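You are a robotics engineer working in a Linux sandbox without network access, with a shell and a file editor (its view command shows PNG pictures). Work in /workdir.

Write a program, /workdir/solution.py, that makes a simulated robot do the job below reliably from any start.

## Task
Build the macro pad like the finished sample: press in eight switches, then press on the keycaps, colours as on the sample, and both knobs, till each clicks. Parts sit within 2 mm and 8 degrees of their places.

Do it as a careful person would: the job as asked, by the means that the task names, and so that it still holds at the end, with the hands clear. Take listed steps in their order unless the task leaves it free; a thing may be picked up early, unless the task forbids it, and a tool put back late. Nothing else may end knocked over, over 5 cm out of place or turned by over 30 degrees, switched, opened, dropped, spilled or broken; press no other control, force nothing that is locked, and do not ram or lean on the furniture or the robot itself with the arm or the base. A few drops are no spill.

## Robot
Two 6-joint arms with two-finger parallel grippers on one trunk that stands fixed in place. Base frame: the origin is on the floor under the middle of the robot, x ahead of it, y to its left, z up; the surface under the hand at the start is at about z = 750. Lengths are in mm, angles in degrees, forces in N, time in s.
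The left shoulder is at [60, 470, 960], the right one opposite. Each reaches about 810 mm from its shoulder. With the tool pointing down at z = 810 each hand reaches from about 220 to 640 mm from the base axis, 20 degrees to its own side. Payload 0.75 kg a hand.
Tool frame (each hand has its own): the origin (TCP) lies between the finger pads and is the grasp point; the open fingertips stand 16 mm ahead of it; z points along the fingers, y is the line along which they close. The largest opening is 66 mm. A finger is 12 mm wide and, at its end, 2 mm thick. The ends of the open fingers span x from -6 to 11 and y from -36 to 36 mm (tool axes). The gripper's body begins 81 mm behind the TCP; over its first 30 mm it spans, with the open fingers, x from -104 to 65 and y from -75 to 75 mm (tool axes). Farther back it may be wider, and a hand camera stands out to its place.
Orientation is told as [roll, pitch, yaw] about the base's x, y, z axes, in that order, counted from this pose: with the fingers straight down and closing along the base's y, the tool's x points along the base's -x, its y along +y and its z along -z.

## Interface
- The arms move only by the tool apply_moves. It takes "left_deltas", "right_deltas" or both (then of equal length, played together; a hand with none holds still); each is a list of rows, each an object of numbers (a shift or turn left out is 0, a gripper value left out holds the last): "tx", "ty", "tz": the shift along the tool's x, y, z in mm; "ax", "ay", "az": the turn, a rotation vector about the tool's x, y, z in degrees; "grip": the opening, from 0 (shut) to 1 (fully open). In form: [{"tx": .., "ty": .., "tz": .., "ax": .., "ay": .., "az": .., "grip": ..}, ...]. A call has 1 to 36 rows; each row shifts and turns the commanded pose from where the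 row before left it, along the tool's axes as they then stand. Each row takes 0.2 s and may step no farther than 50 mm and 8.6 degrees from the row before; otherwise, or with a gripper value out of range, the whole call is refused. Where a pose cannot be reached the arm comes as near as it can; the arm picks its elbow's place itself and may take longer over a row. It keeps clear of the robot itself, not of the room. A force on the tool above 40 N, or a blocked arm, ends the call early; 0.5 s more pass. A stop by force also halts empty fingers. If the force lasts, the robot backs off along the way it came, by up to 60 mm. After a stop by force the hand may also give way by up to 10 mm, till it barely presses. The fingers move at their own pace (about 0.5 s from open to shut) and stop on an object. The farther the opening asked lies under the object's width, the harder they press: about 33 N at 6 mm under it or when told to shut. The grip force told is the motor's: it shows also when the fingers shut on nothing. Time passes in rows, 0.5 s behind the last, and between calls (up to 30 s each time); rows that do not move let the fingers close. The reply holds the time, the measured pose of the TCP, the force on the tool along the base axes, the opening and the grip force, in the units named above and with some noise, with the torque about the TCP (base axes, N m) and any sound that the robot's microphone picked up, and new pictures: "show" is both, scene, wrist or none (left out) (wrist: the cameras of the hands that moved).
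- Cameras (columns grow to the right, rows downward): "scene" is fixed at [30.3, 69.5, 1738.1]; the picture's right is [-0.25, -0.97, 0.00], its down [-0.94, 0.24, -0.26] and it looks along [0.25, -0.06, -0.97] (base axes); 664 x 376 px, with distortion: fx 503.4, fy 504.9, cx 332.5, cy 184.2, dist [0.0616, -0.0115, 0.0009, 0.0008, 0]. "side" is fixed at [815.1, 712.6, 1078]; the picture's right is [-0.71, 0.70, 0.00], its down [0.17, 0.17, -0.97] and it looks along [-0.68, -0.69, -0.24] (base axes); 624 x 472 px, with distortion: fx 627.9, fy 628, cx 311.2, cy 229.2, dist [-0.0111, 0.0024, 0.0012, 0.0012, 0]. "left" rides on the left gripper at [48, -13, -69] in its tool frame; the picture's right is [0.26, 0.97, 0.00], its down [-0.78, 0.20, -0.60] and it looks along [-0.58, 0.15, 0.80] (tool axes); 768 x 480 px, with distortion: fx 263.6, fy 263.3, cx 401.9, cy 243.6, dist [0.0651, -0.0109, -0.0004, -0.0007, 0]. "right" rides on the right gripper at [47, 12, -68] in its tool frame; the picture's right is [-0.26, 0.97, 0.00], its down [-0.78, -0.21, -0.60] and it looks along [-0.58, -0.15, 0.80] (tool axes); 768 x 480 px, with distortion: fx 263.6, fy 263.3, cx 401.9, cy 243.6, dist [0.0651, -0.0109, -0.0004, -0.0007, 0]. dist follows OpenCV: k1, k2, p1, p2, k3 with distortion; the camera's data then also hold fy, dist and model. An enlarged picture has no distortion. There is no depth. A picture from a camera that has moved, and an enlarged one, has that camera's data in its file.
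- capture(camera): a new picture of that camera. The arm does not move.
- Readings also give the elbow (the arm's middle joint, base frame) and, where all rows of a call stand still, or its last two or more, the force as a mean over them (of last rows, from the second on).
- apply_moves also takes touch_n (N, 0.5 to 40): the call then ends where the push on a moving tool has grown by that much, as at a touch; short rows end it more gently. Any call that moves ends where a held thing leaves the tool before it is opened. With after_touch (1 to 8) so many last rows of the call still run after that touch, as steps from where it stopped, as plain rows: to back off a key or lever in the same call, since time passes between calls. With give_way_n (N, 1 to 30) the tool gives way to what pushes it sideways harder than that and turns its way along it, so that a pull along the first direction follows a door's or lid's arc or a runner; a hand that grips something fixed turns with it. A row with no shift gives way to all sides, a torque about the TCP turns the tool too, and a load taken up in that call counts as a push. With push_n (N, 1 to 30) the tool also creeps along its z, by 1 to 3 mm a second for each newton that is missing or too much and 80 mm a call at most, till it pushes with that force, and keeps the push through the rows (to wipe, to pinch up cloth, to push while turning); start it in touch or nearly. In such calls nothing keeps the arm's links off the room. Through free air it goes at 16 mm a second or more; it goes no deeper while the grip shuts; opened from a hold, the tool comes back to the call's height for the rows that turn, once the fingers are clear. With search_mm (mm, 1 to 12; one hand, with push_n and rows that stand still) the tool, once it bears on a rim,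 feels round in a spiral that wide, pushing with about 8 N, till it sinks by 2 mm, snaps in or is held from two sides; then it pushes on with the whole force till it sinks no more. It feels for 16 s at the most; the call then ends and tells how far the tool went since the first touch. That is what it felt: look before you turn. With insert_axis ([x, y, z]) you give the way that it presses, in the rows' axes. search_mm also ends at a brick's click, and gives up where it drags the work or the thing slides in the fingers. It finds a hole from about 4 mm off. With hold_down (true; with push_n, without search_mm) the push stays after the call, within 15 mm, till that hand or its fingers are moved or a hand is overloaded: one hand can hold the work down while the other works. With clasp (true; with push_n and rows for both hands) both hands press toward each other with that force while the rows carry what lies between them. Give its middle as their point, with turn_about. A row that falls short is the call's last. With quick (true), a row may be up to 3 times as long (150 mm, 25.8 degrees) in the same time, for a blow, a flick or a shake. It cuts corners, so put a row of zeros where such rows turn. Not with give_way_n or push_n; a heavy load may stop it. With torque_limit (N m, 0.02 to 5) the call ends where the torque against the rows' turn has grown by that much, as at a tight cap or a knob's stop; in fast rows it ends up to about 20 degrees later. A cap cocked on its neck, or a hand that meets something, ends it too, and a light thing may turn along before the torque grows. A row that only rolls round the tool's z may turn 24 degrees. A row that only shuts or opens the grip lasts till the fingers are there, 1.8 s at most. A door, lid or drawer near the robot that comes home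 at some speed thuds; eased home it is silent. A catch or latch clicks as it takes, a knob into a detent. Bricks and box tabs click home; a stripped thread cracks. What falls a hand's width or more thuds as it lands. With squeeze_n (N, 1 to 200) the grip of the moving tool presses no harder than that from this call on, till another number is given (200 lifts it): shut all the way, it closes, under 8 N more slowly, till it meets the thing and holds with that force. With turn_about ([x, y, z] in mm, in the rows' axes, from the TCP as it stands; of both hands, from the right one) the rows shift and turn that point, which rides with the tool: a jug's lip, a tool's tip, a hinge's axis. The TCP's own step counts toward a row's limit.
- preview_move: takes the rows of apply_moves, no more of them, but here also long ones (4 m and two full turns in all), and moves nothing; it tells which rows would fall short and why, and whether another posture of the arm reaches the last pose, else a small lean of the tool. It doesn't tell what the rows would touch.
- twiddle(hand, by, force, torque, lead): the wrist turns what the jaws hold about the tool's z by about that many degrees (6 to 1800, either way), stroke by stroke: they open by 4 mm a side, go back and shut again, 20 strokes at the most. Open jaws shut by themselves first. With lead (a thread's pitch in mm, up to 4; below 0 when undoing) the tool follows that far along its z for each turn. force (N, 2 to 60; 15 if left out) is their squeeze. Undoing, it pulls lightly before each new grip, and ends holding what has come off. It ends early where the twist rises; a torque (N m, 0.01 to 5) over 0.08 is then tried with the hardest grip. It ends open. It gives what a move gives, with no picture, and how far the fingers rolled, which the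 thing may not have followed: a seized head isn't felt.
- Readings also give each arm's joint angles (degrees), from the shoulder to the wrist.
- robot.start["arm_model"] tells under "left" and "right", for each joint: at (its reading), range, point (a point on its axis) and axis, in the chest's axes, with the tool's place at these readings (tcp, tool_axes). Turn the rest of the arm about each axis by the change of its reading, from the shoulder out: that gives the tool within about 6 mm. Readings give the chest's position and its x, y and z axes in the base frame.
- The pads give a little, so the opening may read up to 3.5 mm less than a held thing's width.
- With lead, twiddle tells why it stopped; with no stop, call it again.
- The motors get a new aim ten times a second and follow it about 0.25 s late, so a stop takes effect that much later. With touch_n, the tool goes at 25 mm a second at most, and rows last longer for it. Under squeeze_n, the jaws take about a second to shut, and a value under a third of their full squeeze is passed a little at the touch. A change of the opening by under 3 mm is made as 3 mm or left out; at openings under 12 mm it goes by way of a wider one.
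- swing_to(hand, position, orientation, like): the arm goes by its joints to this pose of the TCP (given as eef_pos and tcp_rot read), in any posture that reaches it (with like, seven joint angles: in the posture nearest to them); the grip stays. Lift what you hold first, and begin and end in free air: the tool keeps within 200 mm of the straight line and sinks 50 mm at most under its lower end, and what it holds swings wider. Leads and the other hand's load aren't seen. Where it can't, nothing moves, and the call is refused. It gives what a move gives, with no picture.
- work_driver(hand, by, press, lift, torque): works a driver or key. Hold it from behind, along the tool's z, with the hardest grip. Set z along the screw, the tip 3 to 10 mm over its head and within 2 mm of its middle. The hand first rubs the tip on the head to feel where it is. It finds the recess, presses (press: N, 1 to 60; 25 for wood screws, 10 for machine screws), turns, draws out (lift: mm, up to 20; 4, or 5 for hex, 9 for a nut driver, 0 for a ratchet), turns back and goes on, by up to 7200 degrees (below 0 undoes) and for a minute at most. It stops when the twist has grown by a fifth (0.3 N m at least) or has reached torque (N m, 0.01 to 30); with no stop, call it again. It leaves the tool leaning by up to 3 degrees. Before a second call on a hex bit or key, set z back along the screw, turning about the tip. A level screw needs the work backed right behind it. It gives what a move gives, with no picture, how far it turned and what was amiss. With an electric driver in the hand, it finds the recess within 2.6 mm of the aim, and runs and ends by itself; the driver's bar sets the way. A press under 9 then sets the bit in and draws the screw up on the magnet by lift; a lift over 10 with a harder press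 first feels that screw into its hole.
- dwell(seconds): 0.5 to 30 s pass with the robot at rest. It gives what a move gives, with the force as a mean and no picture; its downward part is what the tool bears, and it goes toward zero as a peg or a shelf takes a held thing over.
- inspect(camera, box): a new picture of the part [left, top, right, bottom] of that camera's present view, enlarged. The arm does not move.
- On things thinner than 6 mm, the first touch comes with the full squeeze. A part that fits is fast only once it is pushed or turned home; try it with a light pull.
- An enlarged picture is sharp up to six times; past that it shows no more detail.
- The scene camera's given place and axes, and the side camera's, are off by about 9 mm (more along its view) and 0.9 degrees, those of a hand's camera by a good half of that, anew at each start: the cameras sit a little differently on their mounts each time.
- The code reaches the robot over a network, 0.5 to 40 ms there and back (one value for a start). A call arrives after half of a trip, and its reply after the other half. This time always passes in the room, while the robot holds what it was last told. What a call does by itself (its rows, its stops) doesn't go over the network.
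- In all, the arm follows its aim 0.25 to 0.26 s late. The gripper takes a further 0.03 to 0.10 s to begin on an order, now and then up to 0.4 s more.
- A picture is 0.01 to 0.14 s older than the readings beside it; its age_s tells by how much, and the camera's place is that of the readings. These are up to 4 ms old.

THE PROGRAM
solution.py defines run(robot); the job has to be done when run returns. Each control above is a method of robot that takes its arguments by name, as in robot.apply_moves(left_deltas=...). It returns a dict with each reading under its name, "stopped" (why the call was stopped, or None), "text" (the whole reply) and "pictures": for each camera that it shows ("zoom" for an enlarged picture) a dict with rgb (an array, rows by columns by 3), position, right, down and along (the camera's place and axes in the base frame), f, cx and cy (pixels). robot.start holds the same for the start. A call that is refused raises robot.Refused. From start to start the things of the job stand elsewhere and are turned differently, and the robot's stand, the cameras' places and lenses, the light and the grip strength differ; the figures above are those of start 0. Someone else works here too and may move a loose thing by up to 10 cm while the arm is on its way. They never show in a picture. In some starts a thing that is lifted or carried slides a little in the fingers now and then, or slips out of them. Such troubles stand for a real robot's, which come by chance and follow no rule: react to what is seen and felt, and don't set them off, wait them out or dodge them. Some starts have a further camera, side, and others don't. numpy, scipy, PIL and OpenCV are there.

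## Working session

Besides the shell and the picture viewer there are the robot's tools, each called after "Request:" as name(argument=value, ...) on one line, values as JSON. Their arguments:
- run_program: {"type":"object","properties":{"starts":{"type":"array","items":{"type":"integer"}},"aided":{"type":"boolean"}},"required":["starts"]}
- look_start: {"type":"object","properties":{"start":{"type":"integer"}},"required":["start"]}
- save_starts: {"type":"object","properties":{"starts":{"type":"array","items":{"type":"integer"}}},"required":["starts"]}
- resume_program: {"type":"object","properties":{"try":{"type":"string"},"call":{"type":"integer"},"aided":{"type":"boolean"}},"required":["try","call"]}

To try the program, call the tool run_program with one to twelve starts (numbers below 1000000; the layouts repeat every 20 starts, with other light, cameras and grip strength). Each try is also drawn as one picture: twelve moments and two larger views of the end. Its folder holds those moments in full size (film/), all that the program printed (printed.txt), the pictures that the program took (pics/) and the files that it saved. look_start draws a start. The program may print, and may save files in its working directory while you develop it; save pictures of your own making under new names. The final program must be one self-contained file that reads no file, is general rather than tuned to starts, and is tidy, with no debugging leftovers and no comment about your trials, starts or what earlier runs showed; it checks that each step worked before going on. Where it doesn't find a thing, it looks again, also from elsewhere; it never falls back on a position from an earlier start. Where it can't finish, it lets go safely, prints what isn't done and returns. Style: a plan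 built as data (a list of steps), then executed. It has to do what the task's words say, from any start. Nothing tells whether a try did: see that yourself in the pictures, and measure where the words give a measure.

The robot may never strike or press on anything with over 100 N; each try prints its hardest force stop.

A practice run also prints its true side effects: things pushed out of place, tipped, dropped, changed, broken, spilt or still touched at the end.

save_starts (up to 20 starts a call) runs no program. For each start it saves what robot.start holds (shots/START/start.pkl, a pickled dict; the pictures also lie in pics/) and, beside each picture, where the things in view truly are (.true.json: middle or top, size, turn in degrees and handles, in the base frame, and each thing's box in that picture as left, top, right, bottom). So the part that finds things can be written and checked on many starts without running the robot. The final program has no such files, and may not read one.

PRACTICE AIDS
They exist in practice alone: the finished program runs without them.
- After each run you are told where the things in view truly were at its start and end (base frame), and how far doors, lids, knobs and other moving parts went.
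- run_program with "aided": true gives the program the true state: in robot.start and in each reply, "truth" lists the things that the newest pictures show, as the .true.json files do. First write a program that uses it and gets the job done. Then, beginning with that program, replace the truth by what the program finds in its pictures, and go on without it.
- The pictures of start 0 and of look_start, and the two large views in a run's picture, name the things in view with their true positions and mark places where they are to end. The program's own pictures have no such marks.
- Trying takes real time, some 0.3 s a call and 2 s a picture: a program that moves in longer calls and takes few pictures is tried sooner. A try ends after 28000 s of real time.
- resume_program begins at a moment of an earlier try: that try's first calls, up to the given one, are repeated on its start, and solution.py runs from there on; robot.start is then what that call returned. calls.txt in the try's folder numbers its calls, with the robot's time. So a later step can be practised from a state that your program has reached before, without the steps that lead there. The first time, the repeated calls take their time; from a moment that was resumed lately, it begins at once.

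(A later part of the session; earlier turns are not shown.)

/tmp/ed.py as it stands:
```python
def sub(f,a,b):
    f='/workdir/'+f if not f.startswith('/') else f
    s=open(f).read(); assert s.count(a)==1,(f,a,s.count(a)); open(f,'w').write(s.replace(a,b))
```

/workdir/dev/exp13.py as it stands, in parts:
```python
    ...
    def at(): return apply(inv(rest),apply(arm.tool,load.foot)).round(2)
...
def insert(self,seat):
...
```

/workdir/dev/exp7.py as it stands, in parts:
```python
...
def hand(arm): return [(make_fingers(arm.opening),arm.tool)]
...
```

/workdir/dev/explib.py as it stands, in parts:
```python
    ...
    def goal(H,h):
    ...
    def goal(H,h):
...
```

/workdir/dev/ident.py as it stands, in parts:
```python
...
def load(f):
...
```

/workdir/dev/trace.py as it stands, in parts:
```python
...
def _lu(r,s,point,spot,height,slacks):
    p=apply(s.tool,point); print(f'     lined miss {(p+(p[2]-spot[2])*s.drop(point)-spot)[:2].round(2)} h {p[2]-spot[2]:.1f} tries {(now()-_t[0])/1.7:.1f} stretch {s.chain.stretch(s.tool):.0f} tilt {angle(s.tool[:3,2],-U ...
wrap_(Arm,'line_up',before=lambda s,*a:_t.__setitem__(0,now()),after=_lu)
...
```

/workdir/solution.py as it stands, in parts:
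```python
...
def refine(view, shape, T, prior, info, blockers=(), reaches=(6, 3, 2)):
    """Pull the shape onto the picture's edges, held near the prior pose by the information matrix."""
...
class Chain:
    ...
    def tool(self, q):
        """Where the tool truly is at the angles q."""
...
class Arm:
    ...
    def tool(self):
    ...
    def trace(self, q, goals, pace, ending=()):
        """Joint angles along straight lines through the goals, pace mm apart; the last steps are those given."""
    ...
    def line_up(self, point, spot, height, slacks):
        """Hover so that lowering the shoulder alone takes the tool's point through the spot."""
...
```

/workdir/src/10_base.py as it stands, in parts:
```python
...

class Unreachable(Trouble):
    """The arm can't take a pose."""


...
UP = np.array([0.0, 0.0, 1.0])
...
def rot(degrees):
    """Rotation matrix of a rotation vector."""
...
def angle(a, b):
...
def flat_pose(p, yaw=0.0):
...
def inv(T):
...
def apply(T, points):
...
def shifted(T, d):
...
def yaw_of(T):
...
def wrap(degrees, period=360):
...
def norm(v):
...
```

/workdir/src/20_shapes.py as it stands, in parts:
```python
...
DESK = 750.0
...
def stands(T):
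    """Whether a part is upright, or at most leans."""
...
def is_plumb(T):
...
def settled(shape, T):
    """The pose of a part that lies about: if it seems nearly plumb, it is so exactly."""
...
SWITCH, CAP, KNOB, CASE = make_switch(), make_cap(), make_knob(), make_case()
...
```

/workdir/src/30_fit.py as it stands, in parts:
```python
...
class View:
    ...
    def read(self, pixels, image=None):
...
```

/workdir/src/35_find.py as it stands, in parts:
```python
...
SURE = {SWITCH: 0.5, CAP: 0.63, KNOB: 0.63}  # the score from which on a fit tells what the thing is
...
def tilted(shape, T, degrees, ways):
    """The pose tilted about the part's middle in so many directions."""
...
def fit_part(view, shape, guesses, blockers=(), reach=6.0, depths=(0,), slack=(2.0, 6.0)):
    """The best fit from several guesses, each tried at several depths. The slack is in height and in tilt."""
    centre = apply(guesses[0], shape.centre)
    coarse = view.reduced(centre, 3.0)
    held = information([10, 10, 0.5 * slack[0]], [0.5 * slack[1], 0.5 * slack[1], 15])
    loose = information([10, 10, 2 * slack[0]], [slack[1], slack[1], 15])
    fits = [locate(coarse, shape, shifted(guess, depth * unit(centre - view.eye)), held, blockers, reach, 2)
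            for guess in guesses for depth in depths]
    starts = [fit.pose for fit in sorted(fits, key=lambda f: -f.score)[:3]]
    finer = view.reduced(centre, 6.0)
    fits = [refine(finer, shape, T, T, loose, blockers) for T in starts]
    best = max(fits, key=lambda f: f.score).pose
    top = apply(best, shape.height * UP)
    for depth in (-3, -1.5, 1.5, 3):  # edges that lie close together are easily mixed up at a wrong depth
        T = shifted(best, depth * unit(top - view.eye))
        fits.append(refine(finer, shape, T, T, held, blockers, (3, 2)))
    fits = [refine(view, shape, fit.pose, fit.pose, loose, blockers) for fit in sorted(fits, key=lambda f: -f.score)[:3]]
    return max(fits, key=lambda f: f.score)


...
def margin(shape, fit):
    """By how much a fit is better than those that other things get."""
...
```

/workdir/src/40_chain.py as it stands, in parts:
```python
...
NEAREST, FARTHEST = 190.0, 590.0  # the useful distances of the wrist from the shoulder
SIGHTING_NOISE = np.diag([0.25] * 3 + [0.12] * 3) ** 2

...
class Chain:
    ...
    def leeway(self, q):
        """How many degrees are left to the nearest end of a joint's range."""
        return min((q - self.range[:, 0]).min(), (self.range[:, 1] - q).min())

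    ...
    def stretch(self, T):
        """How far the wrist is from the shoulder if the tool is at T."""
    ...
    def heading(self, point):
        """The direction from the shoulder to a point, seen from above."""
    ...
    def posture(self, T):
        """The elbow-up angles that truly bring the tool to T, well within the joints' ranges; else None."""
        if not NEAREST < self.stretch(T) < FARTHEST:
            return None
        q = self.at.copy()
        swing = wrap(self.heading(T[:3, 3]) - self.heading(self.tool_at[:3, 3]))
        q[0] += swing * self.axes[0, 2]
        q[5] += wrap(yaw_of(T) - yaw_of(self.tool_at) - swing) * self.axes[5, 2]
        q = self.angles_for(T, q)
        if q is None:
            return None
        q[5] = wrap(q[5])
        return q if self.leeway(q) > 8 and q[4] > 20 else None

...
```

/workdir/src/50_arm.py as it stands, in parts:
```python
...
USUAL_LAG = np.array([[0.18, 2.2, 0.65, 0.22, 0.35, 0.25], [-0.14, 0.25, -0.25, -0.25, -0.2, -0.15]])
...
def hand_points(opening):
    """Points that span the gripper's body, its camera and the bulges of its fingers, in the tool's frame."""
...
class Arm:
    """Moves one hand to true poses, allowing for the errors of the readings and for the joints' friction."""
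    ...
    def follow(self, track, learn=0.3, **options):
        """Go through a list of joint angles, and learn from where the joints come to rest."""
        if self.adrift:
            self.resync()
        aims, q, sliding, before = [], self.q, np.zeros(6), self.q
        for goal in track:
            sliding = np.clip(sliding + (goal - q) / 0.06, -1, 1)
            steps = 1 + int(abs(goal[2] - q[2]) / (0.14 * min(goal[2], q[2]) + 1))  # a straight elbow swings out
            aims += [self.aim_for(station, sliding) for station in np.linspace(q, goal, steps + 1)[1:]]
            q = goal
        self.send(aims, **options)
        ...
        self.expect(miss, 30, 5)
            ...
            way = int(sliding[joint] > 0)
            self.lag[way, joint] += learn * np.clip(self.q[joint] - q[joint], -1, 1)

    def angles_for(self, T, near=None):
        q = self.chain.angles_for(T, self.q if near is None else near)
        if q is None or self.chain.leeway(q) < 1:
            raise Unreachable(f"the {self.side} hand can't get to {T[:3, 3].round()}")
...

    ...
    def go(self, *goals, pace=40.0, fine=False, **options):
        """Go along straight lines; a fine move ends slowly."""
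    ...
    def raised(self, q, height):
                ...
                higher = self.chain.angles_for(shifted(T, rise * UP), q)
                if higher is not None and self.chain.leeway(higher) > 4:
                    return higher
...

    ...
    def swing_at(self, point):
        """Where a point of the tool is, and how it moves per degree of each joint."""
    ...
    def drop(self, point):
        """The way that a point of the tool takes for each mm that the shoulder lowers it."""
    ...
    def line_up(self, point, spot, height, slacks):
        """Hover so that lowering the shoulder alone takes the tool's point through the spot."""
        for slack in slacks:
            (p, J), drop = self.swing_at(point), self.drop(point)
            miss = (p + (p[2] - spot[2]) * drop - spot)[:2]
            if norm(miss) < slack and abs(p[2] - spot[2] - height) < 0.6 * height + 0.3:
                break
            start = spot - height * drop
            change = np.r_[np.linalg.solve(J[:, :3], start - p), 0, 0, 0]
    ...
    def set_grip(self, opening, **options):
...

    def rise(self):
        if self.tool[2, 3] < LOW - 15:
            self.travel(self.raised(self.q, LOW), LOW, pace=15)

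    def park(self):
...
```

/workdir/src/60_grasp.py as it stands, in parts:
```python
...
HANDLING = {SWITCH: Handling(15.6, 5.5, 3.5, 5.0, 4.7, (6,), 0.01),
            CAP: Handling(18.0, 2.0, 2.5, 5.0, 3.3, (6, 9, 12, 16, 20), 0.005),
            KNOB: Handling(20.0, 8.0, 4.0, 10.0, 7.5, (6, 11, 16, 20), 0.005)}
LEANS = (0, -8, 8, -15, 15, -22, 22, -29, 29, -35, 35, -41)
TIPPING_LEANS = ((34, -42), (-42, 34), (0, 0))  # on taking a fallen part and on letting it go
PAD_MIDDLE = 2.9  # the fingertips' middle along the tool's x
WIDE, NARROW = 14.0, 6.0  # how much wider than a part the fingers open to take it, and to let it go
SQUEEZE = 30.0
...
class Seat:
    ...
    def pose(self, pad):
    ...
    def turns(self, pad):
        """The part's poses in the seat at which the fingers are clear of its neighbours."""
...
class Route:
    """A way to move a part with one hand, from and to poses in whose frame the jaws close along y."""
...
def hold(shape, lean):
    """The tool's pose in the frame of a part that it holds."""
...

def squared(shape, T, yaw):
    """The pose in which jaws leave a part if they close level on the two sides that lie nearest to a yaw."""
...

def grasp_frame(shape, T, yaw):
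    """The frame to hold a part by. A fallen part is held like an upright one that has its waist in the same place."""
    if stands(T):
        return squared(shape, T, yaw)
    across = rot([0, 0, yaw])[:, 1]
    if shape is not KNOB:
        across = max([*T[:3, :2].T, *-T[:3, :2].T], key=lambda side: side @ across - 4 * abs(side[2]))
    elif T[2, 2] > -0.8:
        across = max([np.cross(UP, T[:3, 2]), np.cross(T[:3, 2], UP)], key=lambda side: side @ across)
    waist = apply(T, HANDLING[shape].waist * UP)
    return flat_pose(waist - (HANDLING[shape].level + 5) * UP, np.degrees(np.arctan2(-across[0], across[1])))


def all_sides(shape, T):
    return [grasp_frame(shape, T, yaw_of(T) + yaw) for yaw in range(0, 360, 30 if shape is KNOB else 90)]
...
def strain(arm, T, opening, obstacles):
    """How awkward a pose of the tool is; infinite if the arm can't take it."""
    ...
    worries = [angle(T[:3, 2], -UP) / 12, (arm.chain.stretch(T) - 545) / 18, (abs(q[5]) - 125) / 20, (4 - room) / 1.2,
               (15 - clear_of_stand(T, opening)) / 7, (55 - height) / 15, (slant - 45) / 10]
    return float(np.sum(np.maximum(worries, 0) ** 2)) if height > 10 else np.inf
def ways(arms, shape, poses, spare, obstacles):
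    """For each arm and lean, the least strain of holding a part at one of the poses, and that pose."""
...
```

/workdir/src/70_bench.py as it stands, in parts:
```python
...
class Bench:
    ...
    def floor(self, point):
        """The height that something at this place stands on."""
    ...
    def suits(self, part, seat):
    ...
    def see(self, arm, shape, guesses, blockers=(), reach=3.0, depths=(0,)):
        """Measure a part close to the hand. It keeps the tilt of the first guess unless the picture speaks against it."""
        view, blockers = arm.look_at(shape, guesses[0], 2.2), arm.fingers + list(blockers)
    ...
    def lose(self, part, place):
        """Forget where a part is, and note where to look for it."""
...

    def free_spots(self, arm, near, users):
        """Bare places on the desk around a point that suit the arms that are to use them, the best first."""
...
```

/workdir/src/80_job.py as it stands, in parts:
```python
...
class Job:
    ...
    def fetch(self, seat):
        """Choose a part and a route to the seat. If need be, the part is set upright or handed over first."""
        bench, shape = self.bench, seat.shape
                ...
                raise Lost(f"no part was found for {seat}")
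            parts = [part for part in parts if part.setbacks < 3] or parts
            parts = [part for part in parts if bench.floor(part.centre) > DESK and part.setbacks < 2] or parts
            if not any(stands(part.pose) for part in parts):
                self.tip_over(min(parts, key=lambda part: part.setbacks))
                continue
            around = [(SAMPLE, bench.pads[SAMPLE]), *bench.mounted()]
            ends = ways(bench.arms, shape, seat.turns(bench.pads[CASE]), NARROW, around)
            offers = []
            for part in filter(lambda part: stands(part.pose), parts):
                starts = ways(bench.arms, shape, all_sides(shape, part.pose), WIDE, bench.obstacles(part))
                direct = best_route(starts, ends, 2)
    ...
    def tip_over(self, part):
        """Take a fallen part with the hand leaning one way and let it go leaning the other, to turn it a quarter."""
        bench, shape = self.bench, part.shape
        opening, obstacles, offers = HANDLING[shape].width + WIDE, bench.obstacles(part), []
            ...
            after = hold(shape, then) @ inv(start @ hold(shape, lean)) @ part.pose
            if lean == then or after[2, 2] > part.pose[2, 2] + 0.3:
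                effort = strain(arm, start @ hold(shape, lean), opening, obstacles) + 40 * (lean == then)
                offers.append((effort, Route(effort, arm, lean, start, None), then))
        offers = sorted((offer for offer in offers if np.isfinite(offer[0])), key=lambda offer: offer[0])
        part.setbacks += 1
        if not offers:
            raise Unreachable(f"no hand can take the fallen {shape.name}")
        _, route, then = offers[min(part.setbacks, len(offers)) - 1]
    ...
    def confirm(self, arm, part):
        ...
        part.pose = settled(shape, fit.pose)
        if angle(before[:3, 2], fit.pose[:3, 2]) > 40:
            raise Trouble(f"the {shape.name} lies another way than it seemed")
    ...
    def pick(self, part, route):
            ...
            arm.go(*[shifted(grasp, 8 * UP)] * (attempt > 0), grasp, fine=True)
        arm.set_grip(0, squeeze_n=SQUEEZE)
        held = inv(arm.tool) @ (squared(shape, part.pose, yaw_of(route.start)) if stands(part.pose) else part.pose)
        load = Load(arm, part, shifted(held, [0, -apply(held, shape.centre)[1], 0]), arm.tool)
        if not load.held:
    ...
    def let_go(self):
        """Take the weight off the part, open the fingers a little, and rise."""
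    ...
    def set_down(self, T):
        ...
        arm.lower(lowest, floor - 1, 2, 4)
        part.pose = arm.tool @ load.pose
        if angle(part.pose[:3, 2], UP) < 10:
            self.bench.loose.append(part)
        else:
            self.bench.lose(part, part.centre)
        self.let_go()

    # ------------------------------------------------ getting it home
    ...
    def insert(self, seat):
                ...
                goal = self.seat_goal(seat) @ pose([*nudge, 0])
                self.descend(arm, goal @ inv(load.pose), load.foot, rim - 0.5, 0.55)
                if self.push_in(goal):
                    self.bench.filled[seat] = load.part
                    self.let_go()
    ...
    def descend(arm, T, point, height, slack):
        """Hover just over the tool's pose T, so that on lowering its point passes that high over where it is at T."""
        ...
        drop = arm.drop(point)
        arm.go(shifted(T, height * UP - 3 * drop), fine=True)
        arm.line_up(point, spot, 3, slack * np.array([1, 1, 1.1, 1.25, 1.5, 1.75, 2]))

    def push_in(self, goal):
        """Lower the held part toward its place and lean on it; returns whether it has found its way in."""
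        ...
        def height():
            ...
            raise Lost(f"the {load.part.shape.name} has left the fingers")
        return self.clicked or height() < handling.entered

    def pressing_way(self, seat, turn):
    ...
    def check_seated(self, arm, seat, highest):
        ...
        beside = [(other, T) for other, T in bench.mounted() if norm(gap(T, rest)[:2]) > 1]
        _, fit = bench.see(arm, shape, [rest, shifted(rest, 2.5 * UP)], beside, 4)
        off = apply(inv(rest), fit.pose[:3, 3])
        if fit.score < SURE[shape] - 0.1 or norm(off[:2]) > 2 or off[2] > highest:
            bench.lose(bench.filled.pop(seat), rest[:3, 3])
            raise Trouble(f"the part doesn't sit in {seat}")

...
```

```bash
cd /workdir && grep -A19 "search done" runs/029_start1/log.txt | head -20 | cut -c1-100; grep -n "no hand" runs/029_start1/log.txt | head -3; cat > dev/r2.py <<'EOF'
import sys
sys.path.insert(0,'dev')
from core import *
class R: pass
r=R(); r.start=pickle.load(open('shots/1/start.pkl','rb'))
arms=[Arm(r,'left'),Arm(r,'right')]
arms[0].chain.errors[:12]=[0,-0.12,-0.15,-1.72,0.07,-0.28,1.33,-1.83,12.07,0.05,0.02,0.11]
arms[1].chain.errors[:12]=[0.01,-0.01,-0.15,-0.72,-2.72,2.81,0.94,5.72,-5.01,0.28,-0.17,-0.13]
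pad=flat_pose([515,44,768],-92)
def rep(w):
    for (a,l),(s,P) in sorted(w.items(),key=lambda kv:kv[1][0])[:5]:
        T=P@hold(SWITCH,l); print('   ',a.side,l,round(s,1),'yaw',round(yaw_of(P)),'stretch',round(a.chain.stretch(T)))
for i in (5,6,7):
    print('seat',i+1,Seat(SWITCH,i).pose(pad)[:3,3].round()); rep(ways(arms,SWITCH,Seat(SWITCH,i).turns(pad),NARROW,[]))
for y in (0,15,30,45,60,75):
    print('part',y); rep(ways(arms,SWITCH,all_sides(SWITCH,flat_pose([596,-29,750],y)),WIDE,[]))
print(arms[0].chain.shoulder,arms[1].chain.shoulder, norm(arms[0].chain.points[4]-arms[0].chain.tool_at[:3,3]))
EOF
python3 dev/r2.py
```

```text
search done t 136.0 lacking []
    cap [ 429.1 -296.4  749. ] yaw 58 tilt 1 m 0.09 [-1.  0.]
    cap [ 404.4 -190.1  756.1] yaw 54 tilt 2 m 0.18 [-1.  0.]
    cap [ 477.5 -245.8  748.2] yaw 60 tilt 1 m 0.10 [ 0.99 -0.11]
    cap [ 483.7 -290.2  751. ] yaw 49 tilt 1 m 0.18 [-0.02 -0.1 ]
    cap [ 330.1 -175.5  755.8] yaw 6 tilt 1 m 0.07 [ 1.  -0.1]
    switch [383.4 -81.8 755.8] yaw 36 tilt 0 m 0.11 
    switch [332.8  62.8 754.2] yaw 13 tilt 24 m 0.05 
    cap [392.6   8.4 750.5] yaw 42 tilt 1 m 0.17 [-0.06 -0.06]
    cap [383.8 158.2 750. ] yaw 47 tilt 1 m 0.17 [ 0.17 -0.99]
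    cap [422.1  70.1 750.1] yaw 3 tilt 1 m 0.19 [ 0.17 -0.98]
    switch [352.  104.9 753. ] yaw -10 tilt 0 m 0.27 
    switch [429.5  11.6 752.2] yaw 79 tilt 1 m 0.22 
    switch [610.3 111.6 752.9] yaw 46 tilt 0 m 0.27 
    switch [603.5 -27.3 753.1] yaw -25 tilt 0 m 0.20 
    switch [616.7 235.4 751.6] yaw 4 tilt 0 m 0.19 
    knob [422.4 334.4 749.5] yaw -3 tilt 0 m 0.23 
    switch [491.  324.5 753.1] yaw 33 tilt 1 m 0.20 
    knob [331.9 146.9 749.8] yaw 12 tilt 0 m 0.21 
PICK switch [491.  324.5 753.1] yaw 33 tilt 1 by left lean 8 yaw -147 strain 1.3 t 136.0 call 150
352:press home switch 8: no hand can bring a part to switch 8
354:press home switch 8: no hand can bring a part to switch 8
356:press home switch 8: no hand can bring a part to switch 8
seat 6 [543.  69. 763.]
    left 29 7.8 yaw 88 stretch 570
    left -29 9.6 yaw -92 stretch 573
    left 35 10.7 yaw 88 stretch 561
    left -35 13.2 yaw -92 stretch 563
    left -41 19.4 yaw -92 stretch 555
seat 7 [542.  50. 763.]
    left 35 11.8 yaw 88 stretch 570
    left -35 14.5 yaw -92 stretch 572
    left -41 20.1 yaw -92 stretch 564
    left 0 inf yaw -92 stretch 642
    left -8 inf yaw -92 stretch 624
seat 8 [542.  31. 763.]
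    left 0 inf yaw -92 stretch 654
    left -8 inf yaw -92 stretch 636
    left 8 inf yaw -92 stretch 673
    left -15 inf yaw -92 stretch 620
    left 15 inf yaw -92 stretch 690
part 0
    left 0 inf yaw 0 stretch 735
    left -8 inf yaw 0 stretch 714
    left 8 inf yaw 0 stretch 756
    left -15 inf yaw 0 stretch 696
    left 15 inf yaw 0 stretch 774
part 15
    left 0 inf yaw 15 stretch 734
    left -8 inf yaw 15 stretch 719
    left 8 inf yaw 15 stretch 750
    left -15 inf yaw 15 stretch 707
    left 15 inf yaw 15 stretch 764
part 30
    right -41 23.0 yaw 30 stretch 561
    left 0 inf yaw 30 stretch 733
    left -8 inf yaw 30 stretch 725
    left 8 inf yaw 30 stretch 742
    left -15 inf yaw 30 stretch 719
part 45
    right -41 22.8 yaw 45 stretch 560
    left 0 inf yaw 45 stretch 732
    left -8 inf yaw 45 stretch 732
    left 8 inf yaw 45 stretch 734
    left -15 inf yaw 45 stretch 732
part 60
    left 0 inf yaw 60 stretch 732
    left -8 inf yaw 60 stretch 739
    left 8 inf yaw 60 stretch 726
    left -15 inf yaw 60 stretch 745
    left 15 inf yaw 60 stretch 722
part 75
    left 0 inf yaw 75 stretch 731
    left -8 inf yaw 75 stretch 745
    left 8 inf yaw 75 stretch 718
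    left -15 inf yaw 75 stretch 757
    left 15 inf yaw 75 stretch 708
[ 60.09 470.09 960.  ] [  59.91 -469.91  960.  ] 199.72253252950708
```

```bash
cd /workdir && cat >> dev/r2.py <<'EOF'
print(arms[0].chain.range.T)
def why(a,T):
    c=a.chain; q=c.at.copy(); swing=wrap(c.heading(T[:3,3])-c.heading(c.tool_at[:3,3])); q[0]+=swing*c.axes[0,2]; q[5]+=wrap(yaw_of(T)-yaw_of(c.tool_at)-swing)*c.axes[5,2]
    q=c.angles_for(T,q)
    return f'stretch {c.stretch(T):.0f} q {None if q is None else q.round()} h {apply(T,hand_points(20))[:-8,2].min()-DESK:.0f}'
for a in arms:
  for P in Seat(SWITCH,7).turns(pad):
    for l in (-48,-41,-35,35,41,48):
        T=P@hold(SWITCH,l)
        if a.chain.stretch(T)<610: print(a.side,round(yaw_of(P)),l,why(a,T))
print()
for a in arms:
  for P in all_sides(SWITCH,flat_pose([603.5,-27.3,750],-25)):
    for l in (-48,-41,-35,35,41,48):
        T=P@hold(SWITCH,l)
        if a.chain.stretch(T)<610: print(a.side,round(yaw_of(P)),l,why(a,T))
EOF
python3 dev/r2.py | tail -22
```

```text
left -92 -48 stretch 565 q [ 30.  62.  54.  57.  53. -92.] h 24
left -92 -41 stretch 573 q [ 32.  63.  49.  46.  54. -82.] h 36
left -92 -35 stretch 582 q [ 33.  64.  43.  37.  58. -74.] h 45
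left 88 35 stretch 580 q [ 33.  64.  45.  38.  57. 105.] h 38
left 88 41 stretch 571 q [31. 63. 50. 47. 54. 97.] h 23
left 88 48 stretch 563 q [30. 62. 54. 58. 52. 86.] h 6
right -92 35 stretch 609 q None h 38
right -92 41 stretch 598 q [ 37.  72.  30.  39.  58. 110.] h 23
right -92 48 stretch 588 q [36. 69. 40. 51. 52. 98.] h 6
right 88 -48 stretch 590 q [ 36.  70.  38.  50.  53. -80.] h 24
right 88 -41 stretch 601 q [ 37.  74.  27.  38.  60. -68.] h 36

left -25 -48 stretch 592 q [ 47.  72.  36. -31.  31.  44.] h 11
left -25 -41 stretch 609 q None h 23
left 155 41 stretch 605 q [ 46.  80.  17. -18.  46. 211.] h 10
left 155 48 stretch 589 q [ 47.  71.  38. -33.  29. 227.] h -7
right 65 -48 stretch 567 q [ 32.  64.  52.  52.  34. -73.] h 11
right 65 -41 stretch 582 q [ 33.  67.  43.  34.  41. -55.] h 23
right 65 -35 stretch 597 q [ 34.  72.  31.  24.  52. -44.] h 32
right -115 35 stretch 593 q [ 34.  70.  35.  25.  50. 134.] h 25
right -115 41 stretch 579 q [ 33.  66.  46.  36.  40. 123.] h 10
right -115 48 stretch 565 q [ 32.  64.  54.  54.  33. 105.] h -7
```

```bash
cd /workdir && python3 dev/r2.py | tail -25 | head -3; python3 - <<'EOF'
import pickle
s=pickle.load(open('/workdir/shots/1/start.pkl','rb'))
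for k in ('left','right'): print(s['arm_model'][k]['range'], s['arm_model'][k]['at'])
EOF
```

```text
[ 60.09 470.09 960.  ] [  59.91 -469.91  960.  ] 199.72253252950708
[[-175. -104.    2. -175. -105. -175.]
 [ 175.   70.  178.  175.  126.  175.]]
[[-175.0, 175.0], [-104.0, 70.0], [0.0, 0.0], [2.0, 178.0], [-175.0, 175.0], [-105.0, 126.0], [-175.0, 175.0]] [51.79, 16.36, 0.0, 73.37, -0.01, 91.14, 51.67]
[[-175.0, 175.0], [-104.0, 70.0], [0.0, 0.0], [2.0, 178.0], [-175.0, 175.0], [-105.0, 126.0], [-175.0, 175.0]] [51.51, 14.52, 0.0, 77.59, -0.01, 88.65, 51.35]
```

```bash
cd /workdir && ls shots/0 shots/0/pics; python3 -c "
import json,glob
f=sorted(glob.glob('shots/0/pics/*.true.json'))[0]; d=json.load(open(f)); print(json.dumps(d)[:900])"; grep -n "truth" dev/*.py | head
```

```text
shots/0:
pics
start.pkl

shots/0/pics:
000_left.json
000_left.png
000_left.true.json
000_right.json
000_right.png
000_right.true.json
000_scene.json
000_scene.png
000_scene.true.json
000_side.json
000_side.png
000_side.true.json
{"time_s": 0.0, "things": [{"name": "macro pad case", "centre": [411.0, 113.0, 765.0], "size": [128.0, 92.0, 31.0], "yaw": -81.0, "tilt": 0, "foot_top_z": [750.0, 781.0], "box": [265, 108, 367, 183]}, {"name": "key switch", "centre": [257.0, 90.0, 758.0], "size": [16.0, 16.0, 15.0], "yaw": 14.0, "tilt": 0, "foot_top_z": [750.0, 765.0], "box": [301, -2, 318, 11]}, {"name": "red blank keycap", "centre": [359.0, -159.0, 755.0], "size": [18.0, 18.0, 11.0], "yaw": 97.0, "tilt": 0, "foot_top_z": [750.0, 761.0], "box": [39, 18, 76, 43]}, {"name": "key switch", "centre": [248.0, 283.0, 758.0], "size": [16.0, 16.0, 15.0], "yaw": -62.0, "tilt": 0, "foot_top_z": [750.0, 765.0], "box": [467, 40, 481, 59]}, {"name": "white blank keycap", "centre": [293.0, -94.0, 760.0], "size":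 [18.0, 18.0, 11.0], "yaw": -177.0, "tilt": 0, "foot_top_z": [755.0, 766.0]}, {"name": "key switch", "centre": [467.0, 324.0,
dev/exp13.py:5:def _truth(reply,near):
dev/exp13.py:6:    T=reply.get('truth') or []
dev/p3.py:4:def truth(run):
dev/p3.py:11:    tr=truth(run); out=[]
```

```bash
cd /workdir && cat > /tmp/e.py <<'EOF'
from ed import sub
# reach
sub('src/40_chain.py','''SIGHTING_NOISE =''','''MARGINS = np.array([8.0, 2.5, 8.0, 8.0, 8.0, 8.0])  # to keep from the ends of the joints' ranges
SIGHTING_NOISE =''')
sub('src/40_chain.py','''        """How many degrees are left to the nearest end of a joint's range."""
        return min((q - self.range[:, 0]).min(), (self.range[:, 1] - q).min())''','''        """How many times its margin is left to the joint that is nearest to an end of its range."""
        return (np.minimum(q - self.range[:, 0], self.range[:, 1] - q) / MARGINS).min()''')
sub('src/40_chain.py','self.leeway(q) > 8 and','self.leeway(q) > 1 and')
sub('src/50_arm.py','self.chain.leeway(q) < 1:','self.chain.leeway(q) < 0.15:')
sub('src/50_arm.py','self.chain.leeway(higher) > 4:','self.chain.leeway(higher) > 0.5:')
sub('src/60_grasp.py','-35, 35, -41)','-35, 35, -41, -46)')
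sub('src/60_grasp.py','''(55 - height) / 15, (slant - 45) / 10]''','''(55 - height) / 15, (slant - 45) / 10, 3 - arm.chain.leeway(q)]''')
# lag
sub('src/50_arm.py','''            self.lag[way, joint] += learn * np.clip(self.q[joint] - q[joint], -1, 1)
''','''            self.lag[way, joint] += learn * np.clip(self.q[joint] - q[joint], -1, 1)
        self.lag = np.clip(self.lag, USUAL_LAG - 1.5, USUAL_LAG + 1.5)
''')
sub('src/50_arm.py','''        for slack in slacks:
            (p, J), drop = self.swing_at(point), self.drop(point)
            miss = (p + (p[2] - spot[2]) * drop - spot)[:2]
            if norm(miss) < slack and abs(p[2] - spot[2] - height) < 0.6 * height + 0.3:
                break
''','''        for attempt, slack in enumerate(slacks):
            (p, J), drop = self.swing_at(point), self.drop(point)
            miss, excess = (p + (p[2] - spot[2]) * drop - spot)[:2], p[2] - spot[2] - height
            if norm(miss) < slack and abs(excess) < 0.6 * height + 0.3:
                break
            if attempt > 1 and excess > 5:
                raise Blocked(f"something is in the {self.side} hand's way")
''')
sub('src/10_base.py','''class Unreachable(Trouble):''','''class Blocked(Trouble):
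    """The hand doesn't get down to where it should be free to go."""


class Unreachable(Trouble):''')
sub('src/50_arm.py','''    def rise(self):
''','''    def rise(self):
        """Get clear after trouble, which may have taught it a false friction."""
        self.lag = USUAL_LAG.copy()
''')
# grasp frames
s=open('/workdir/src/60_grasp.py').read()
a=s.index('def squared('); b=s.index('def all_sides(')
s=s[:a]+'''def grasp_frame(shape, T, yaw):
    """The upright frame to hold a part by, as near to a yaw as its sides allow. A tilted part is held by its waist."""
    across, handling = rot([0, 0, yaw])[:, 1], HANDLING[shape]
    if shape is not KNOB:
        sides = [*T[:3, :2].T, *-T[:3, :2].T]
        across = max(sides, key=lambda side: side @ across - (0 if stands(T) else 4 * abs(side[2])))
    elif abs(T[2, 2]) < 0.75:
        across = max([np.cross(UP, T[:3, 2]), np.cross(T[:3, 2], UP)], key=lambda side: side @ across)
    foot = T[:3, 3] if is_plumb(T) else apply(T, handling.waist * UP) - (handling.level + 5) * UP
    return flat_pose(foot, np.degrees(np.arctan2(-across[0], across[1])))


'''+s[b:]
s=s.replace("TIPPING_LEANS = ((34, -42), (-42, 34), (0, 0))  # on taking a fallen part and on letting it go","TIPPING_LEANS = [(34, -42), (-42, 34)] + [(lean, lean) for lean in LEANS[::2]]  # on taking a part and on letting it go")
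open('/workdir/src/60_grasp.py','w').write(s)
sub('src/80_job.py','''            parts = [part for part in parts if part.setbacks < 3] or parts
            parts = [part for part in parts if bench.floor(part.centre) > DESK and part.setbacks < 2] or parts
            if not any(stands(part.pose) for part in parts):
                self.tip_over(min(parts, key=lambda part: part.setbacks))
                continue
''','''            strays = [part for part in bench.loose if bench.floor(part.centre) > DESK and part.setbacks < 4]
            parts = strays or [part for part in parts if part.setbacks < 3] or parts
            ready = [part for part in parts if is_plumb(part.pose) and bench.suits(part, seat)]
            if not ready:
                self.tip_over(min(parts, key=lambda part: part.setbacks))
                continue
''')
sub('src/80_job.py','''            for part in filter(lambda part: stands(part.pose), parts):
''','''            for part in ready:
''')
sub('src/80_job.py','''If need be, the part is set upright or handed over first."""''','''First clear the pads, and set a part upright or hand it over."""''')
sub('src/80_job.py','''        """Take a fallen part with the hand leaning one way and let it go leaning the other, to turn it a quarter."""
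''','''        """Move a part to a bare place. One that has fallen is turned a quarter on the way, by the hand's lean."""
''')
sub('src/80_job.py','''            if lean == then or after[2, 2] > part.pose[2, 2] + 0.3:
                effort = strain(arm, start @ hold(shape, lean), opening, obstacles) + 40 * (lean == then)
                offers.append((effort, Route(effort, arm, lean, start, None), then))
''','''            if lean == then or after[2, 2] > part.pose[2, 2] + 0.3 and not stands(part.pose):
                effort = strain(arm, start @ hold(shape, lean), opening, obstacles) + 40 * (lean == then)
                effort += 60 * abs(part.pose[:3, 2] @ start[:3, 1])  # jaws that close across its tilt hold it badly
                offers.append((effort, Route(effort, arm, lean, start, None), then))
''')
sub('src/80_job.py','no hand can take the fallen {shape.name}','no hand can take the stray {shape.name}')
sub('src/80_job.py','''        if angle(before[:3, 2], fit.pose[:3, 2]) > 40:''','''        if angle(before[:3, 2], fit.pose[:3, 2]) > 40 or is_plumb(before) != is_plumb(fit.pose):''')
sub('src/80_job.py','''        arm.set_grip(0, squeeze_n=SQUEEZE)
        held = inv(arm.tool) @ (squared(shape, part.pose, yaw_of(route.start)) if stands(part.pose) else part.pose)
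''','''        if self.bench.floor(part.centre) > DESK:  # there it may be stuck, and not give way to the first finger
            arm.set_grip(0, squeeze_n=8)
        arm.set_grip(0, squeeze_n=SQUEEZE)
        held = inv(arm.tool) @ (grasp_frame(shape, part.pose, yaw_of(route.start)) if is_plumb(part.pose) else part.pose)
''')
sub('src/80_job.py','''        part.pose = arm.tool @ load.pose
        if angle(part.pose[:3, 2], UP) < 10:
            self.bench.loose.append(part)
        else:
            self.bench.lose(part, part.centre)
        self.let_go()
''','''        self.bench.leave(part, arm.tool @ load.pose, is_plumb(arm.tool @ load.pose))
        self.let_go()
''')
sub('src/70_bench.py','''    def free_spots(self''','''    def leave(self, part, T, sure):
        """Count a part among the loose ones again; if it isn't sure to be at the pose T, it is looked for there."""
        part.pose = settled(part.shape, T)
        if sure:
            self.loose.append(part)
        else:
            self.lose(part, part.centre)

    def free_spots(self''')
sub('src/80_job.py','''        _, fit = bench.see(arm, shape, [rest, shifted(rest, 2.5 * UP)], beside, 4)
        off = apply(inv(rest), fit.pose[:3, 3])
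        if fit.score < SURE[shape] - 0.1 or norm(off[:2]) > 2 or off[2] > highest:
            bench.lose(bench.filled.pop(seat), rest[:3, 3])
''','''        guesses = [shifted(rest, 1.5 * UP), shifted(rest, 5 * UP), *tilted(shape, shifted(rest, 3 * UP), 20, 8)]
        _, fit = bench.see(arm, shape, guesses, beside, 4)
        off = apply(inv(rest), fit.pose[:3, 3])
        if margin(shape, fit) < -0.1 or norm(off[:2]) > 2 or off[2] > highest or angle(fit.pose[:3, 2], UP) > 14:
            bench.leave(bench.filled.pop(seat), fit.pose, margin(shape, fit) > 0.05)
''')
sub('src/80_job.py','''                self.descend(arm, goal @ inv(load.pose), load.foot, rim - 0.5, 0.55)
                if self.push_in(goal):
''','''                try:
                    self.descend(arm, goal @ inv(load.pose), load.foot, rim, 0.55)
                except Blocked:
                    self.bench.leads.append(goal[:3, 3])
                    raise
                if self.push_in(goal):
''')
sub('src/80_job.py','''        return self.clicked or height() < handling.entered
''','''        aside = abs(apply(inv(goal) @ arm.tool, load.foot)[:2]).max()
        return self.clicked or height() < handling.entered - 1.5 * (aside > 1.3)
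''')
EOF
PYTHONPATH=dev python3 /tmp/e.py; grep -n "squared" src/*.py dev/trace.py; sed -n '/def check_seated/,/^@data/p' src/80_job.py; awk 'length>120{print FILENAME": "FNR}' src/*.py
```

```text
    def check_seated(self, arm, seat, highest):
        """A part that doesn't rest squarely in its seat counts as a loose one again."""
        bench, shape = self.bench, seat.shape
        rest = seat.pose(bench.pads[CASE])
        beside = [(other, T) for other, T in bench.mounted() if norm(gap(T, rest)[:2]) > 1]
        guesses = [shifted(rest, 1.5 * UP), shifted(rest, 5 * UP), *tilted(shape, shifted(rest, 3 * UP), 20, 8)]
        _, fit = bench.see(arm, shape, guesses, beside, 4)
        off = apply(inv(rest), fit.pose[:3, 3])
        if margin(shape, fit) < -0.1 or norm(off[:2]) > 2 or off[2] > highest or angle(fit.pose[:3, 2], UP) > 14:
            bench.leave(bench.filled.pop(seat), fit.pose, margin(shape, fit) > 0.05)
            raise Trouble(f"the part doesn't sit in {seat}")


@dataclass
src/35_find.py: 128
src/70_bench.py: 287
src/80_job.py: 198
```

```bash
cd /workdir && cat > /tmp/e.py <<'EOF'
from ed import sub
sub('src/80_job.py','''        if margin(shape, fit) < -0.1 or norm(off[:2]) > 2 or off[2] > highest or angle(fit.pose[:3, 2], UP) > 14:
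''','''        if fit.score < SURE[shape] - 0.1 or norm(off[:2]) > 2 or off[2] > highest or angle(fit.pose[:3, 2], UP) > 14:
''')
sub('src/80_job.py','load.foot, rim, 0.55)','load.foot, rim - 0.5, 0.55)')
sub('src/80_job.py','''        arm.go(shifted(T, height * UP - 3 * drop), fine=True)
        arm.line_up(point, spot, 3, slack''','''        arm.go(shifted(T, height * UP - 3.5 * drop), fine=True)
        arm.line_up(point, spot, 3.5, slack''')
sub('src/80_job.py','''        held = inv(arm.tool) @ (grasp_frame(shape, part.pose, yaw_of(route.start)) if is_plumb(part.pose) else part.pose)
''','''        squared = grasp_frame(shape, part.pose, yaw_of(route.start))
        held = inv(arm.tool) @ (squared if is_plumb(part.pose) else part.pose)
''')
sub('src/70_bench.py','''"""Measure a part close to the hand. It keeps the tilt of the first guess unless the picture speaks against it."""''','''"""Measure a part close to the hand. It keeps the first guess's tilt unless the picture speaks against that."""''')
sub('src/35_find.py','''    fits = [refine(view, shape, fit.pose, fit.pose, loose, blockers) for fit in sorted(fits, key=lambda f: -f.score)[:3]]
    return max(fits, key=lambda f: f.score)
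''','''    starts = [fit.pose for fit in sorted(fits, key=lambda f: -f.score)[:3]]
    return max((refine(view, shape, T, T, loose, blockers) for T in starts), key=lambda f: f.score)
''')
sub('dev/trace.py','''tilt {angle(s.tool[:3,2],-UP):.0f}')''','''tilt {angle(s.tool[:3,2],-UP):.0f} lag {(s.lag-USUAL_LAG)[:,:3].round(1).tolist()}')''')
EOF
PYTHONPATH=dev python3 /tmp/e.py; awk 'length>120{print FILENAME": "FNR}' src/*.py; python3 dev/r2.py | head -36;  python3 dev/build.py dev/dbg.py dev/trace.py; python3 -m pyflakes solution.py 2>&1 | head
```

```text
seat 6 [543.  69. 763.]
    left 22 7.6 yaw 88 stretch 582
    left 29 7.8 yaw 88 stretch 570
    left -22 8.6 yaw -92 stretch 585
    left -29 9.6 yaw -92 stretch 573
    left 35 10.7 yaw 88 stretch 561
seat 7 [542.  50. 763.]
    left 29 9.6 yaw 88 stretch 580
    left -29 11.6 yaw -92 stretch 582
    left 35 11.8 yaw 88 stretch 570
    left -35 14.5 yaw -92 stretch 572
    left -41 20.1 yaw -92 stretch 564
seat 8 [542.  31. 763.]
    left 35 13.8 yaw 88 stretch 580
    left 29 14.1 yaw 88 stretch 590
    left -35 16.9 yaw -92 stretch 582
    left -41 21.5 yaw -92 stretch 573
    left -46 27.8 yaw -92 stretch 567
part 0
    left 0 inf yaw 0 stretch 735
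    left -8 inf yaw 0 stretch 714
    left 8 inf yaw 0 stretch 756
    left -15 inf yaw 0 stretch 696
    left 15 inf yaw 0 stretch 774
part 15
    right 35 20.8 yaw -165 stretch 585
    right -41 25.1 yaw 15 stretch 574
    right -46 31.4 yaw 15 stretch 563
    left 0 inf yaw 15 stretch 734
    left -8 inf yaw 15 stretch 719
part 30
    right -35 17.9 yaw 30 stretch 578
    right 35 21.4 yaw -150 stretch 574
    right -41 23.0 yaw 30 stretch 561
    left 0 inf yaw 30 stretch 733
    left -8 inf yaw 30 stretch 725
python3.13: No module named pyflakes
```

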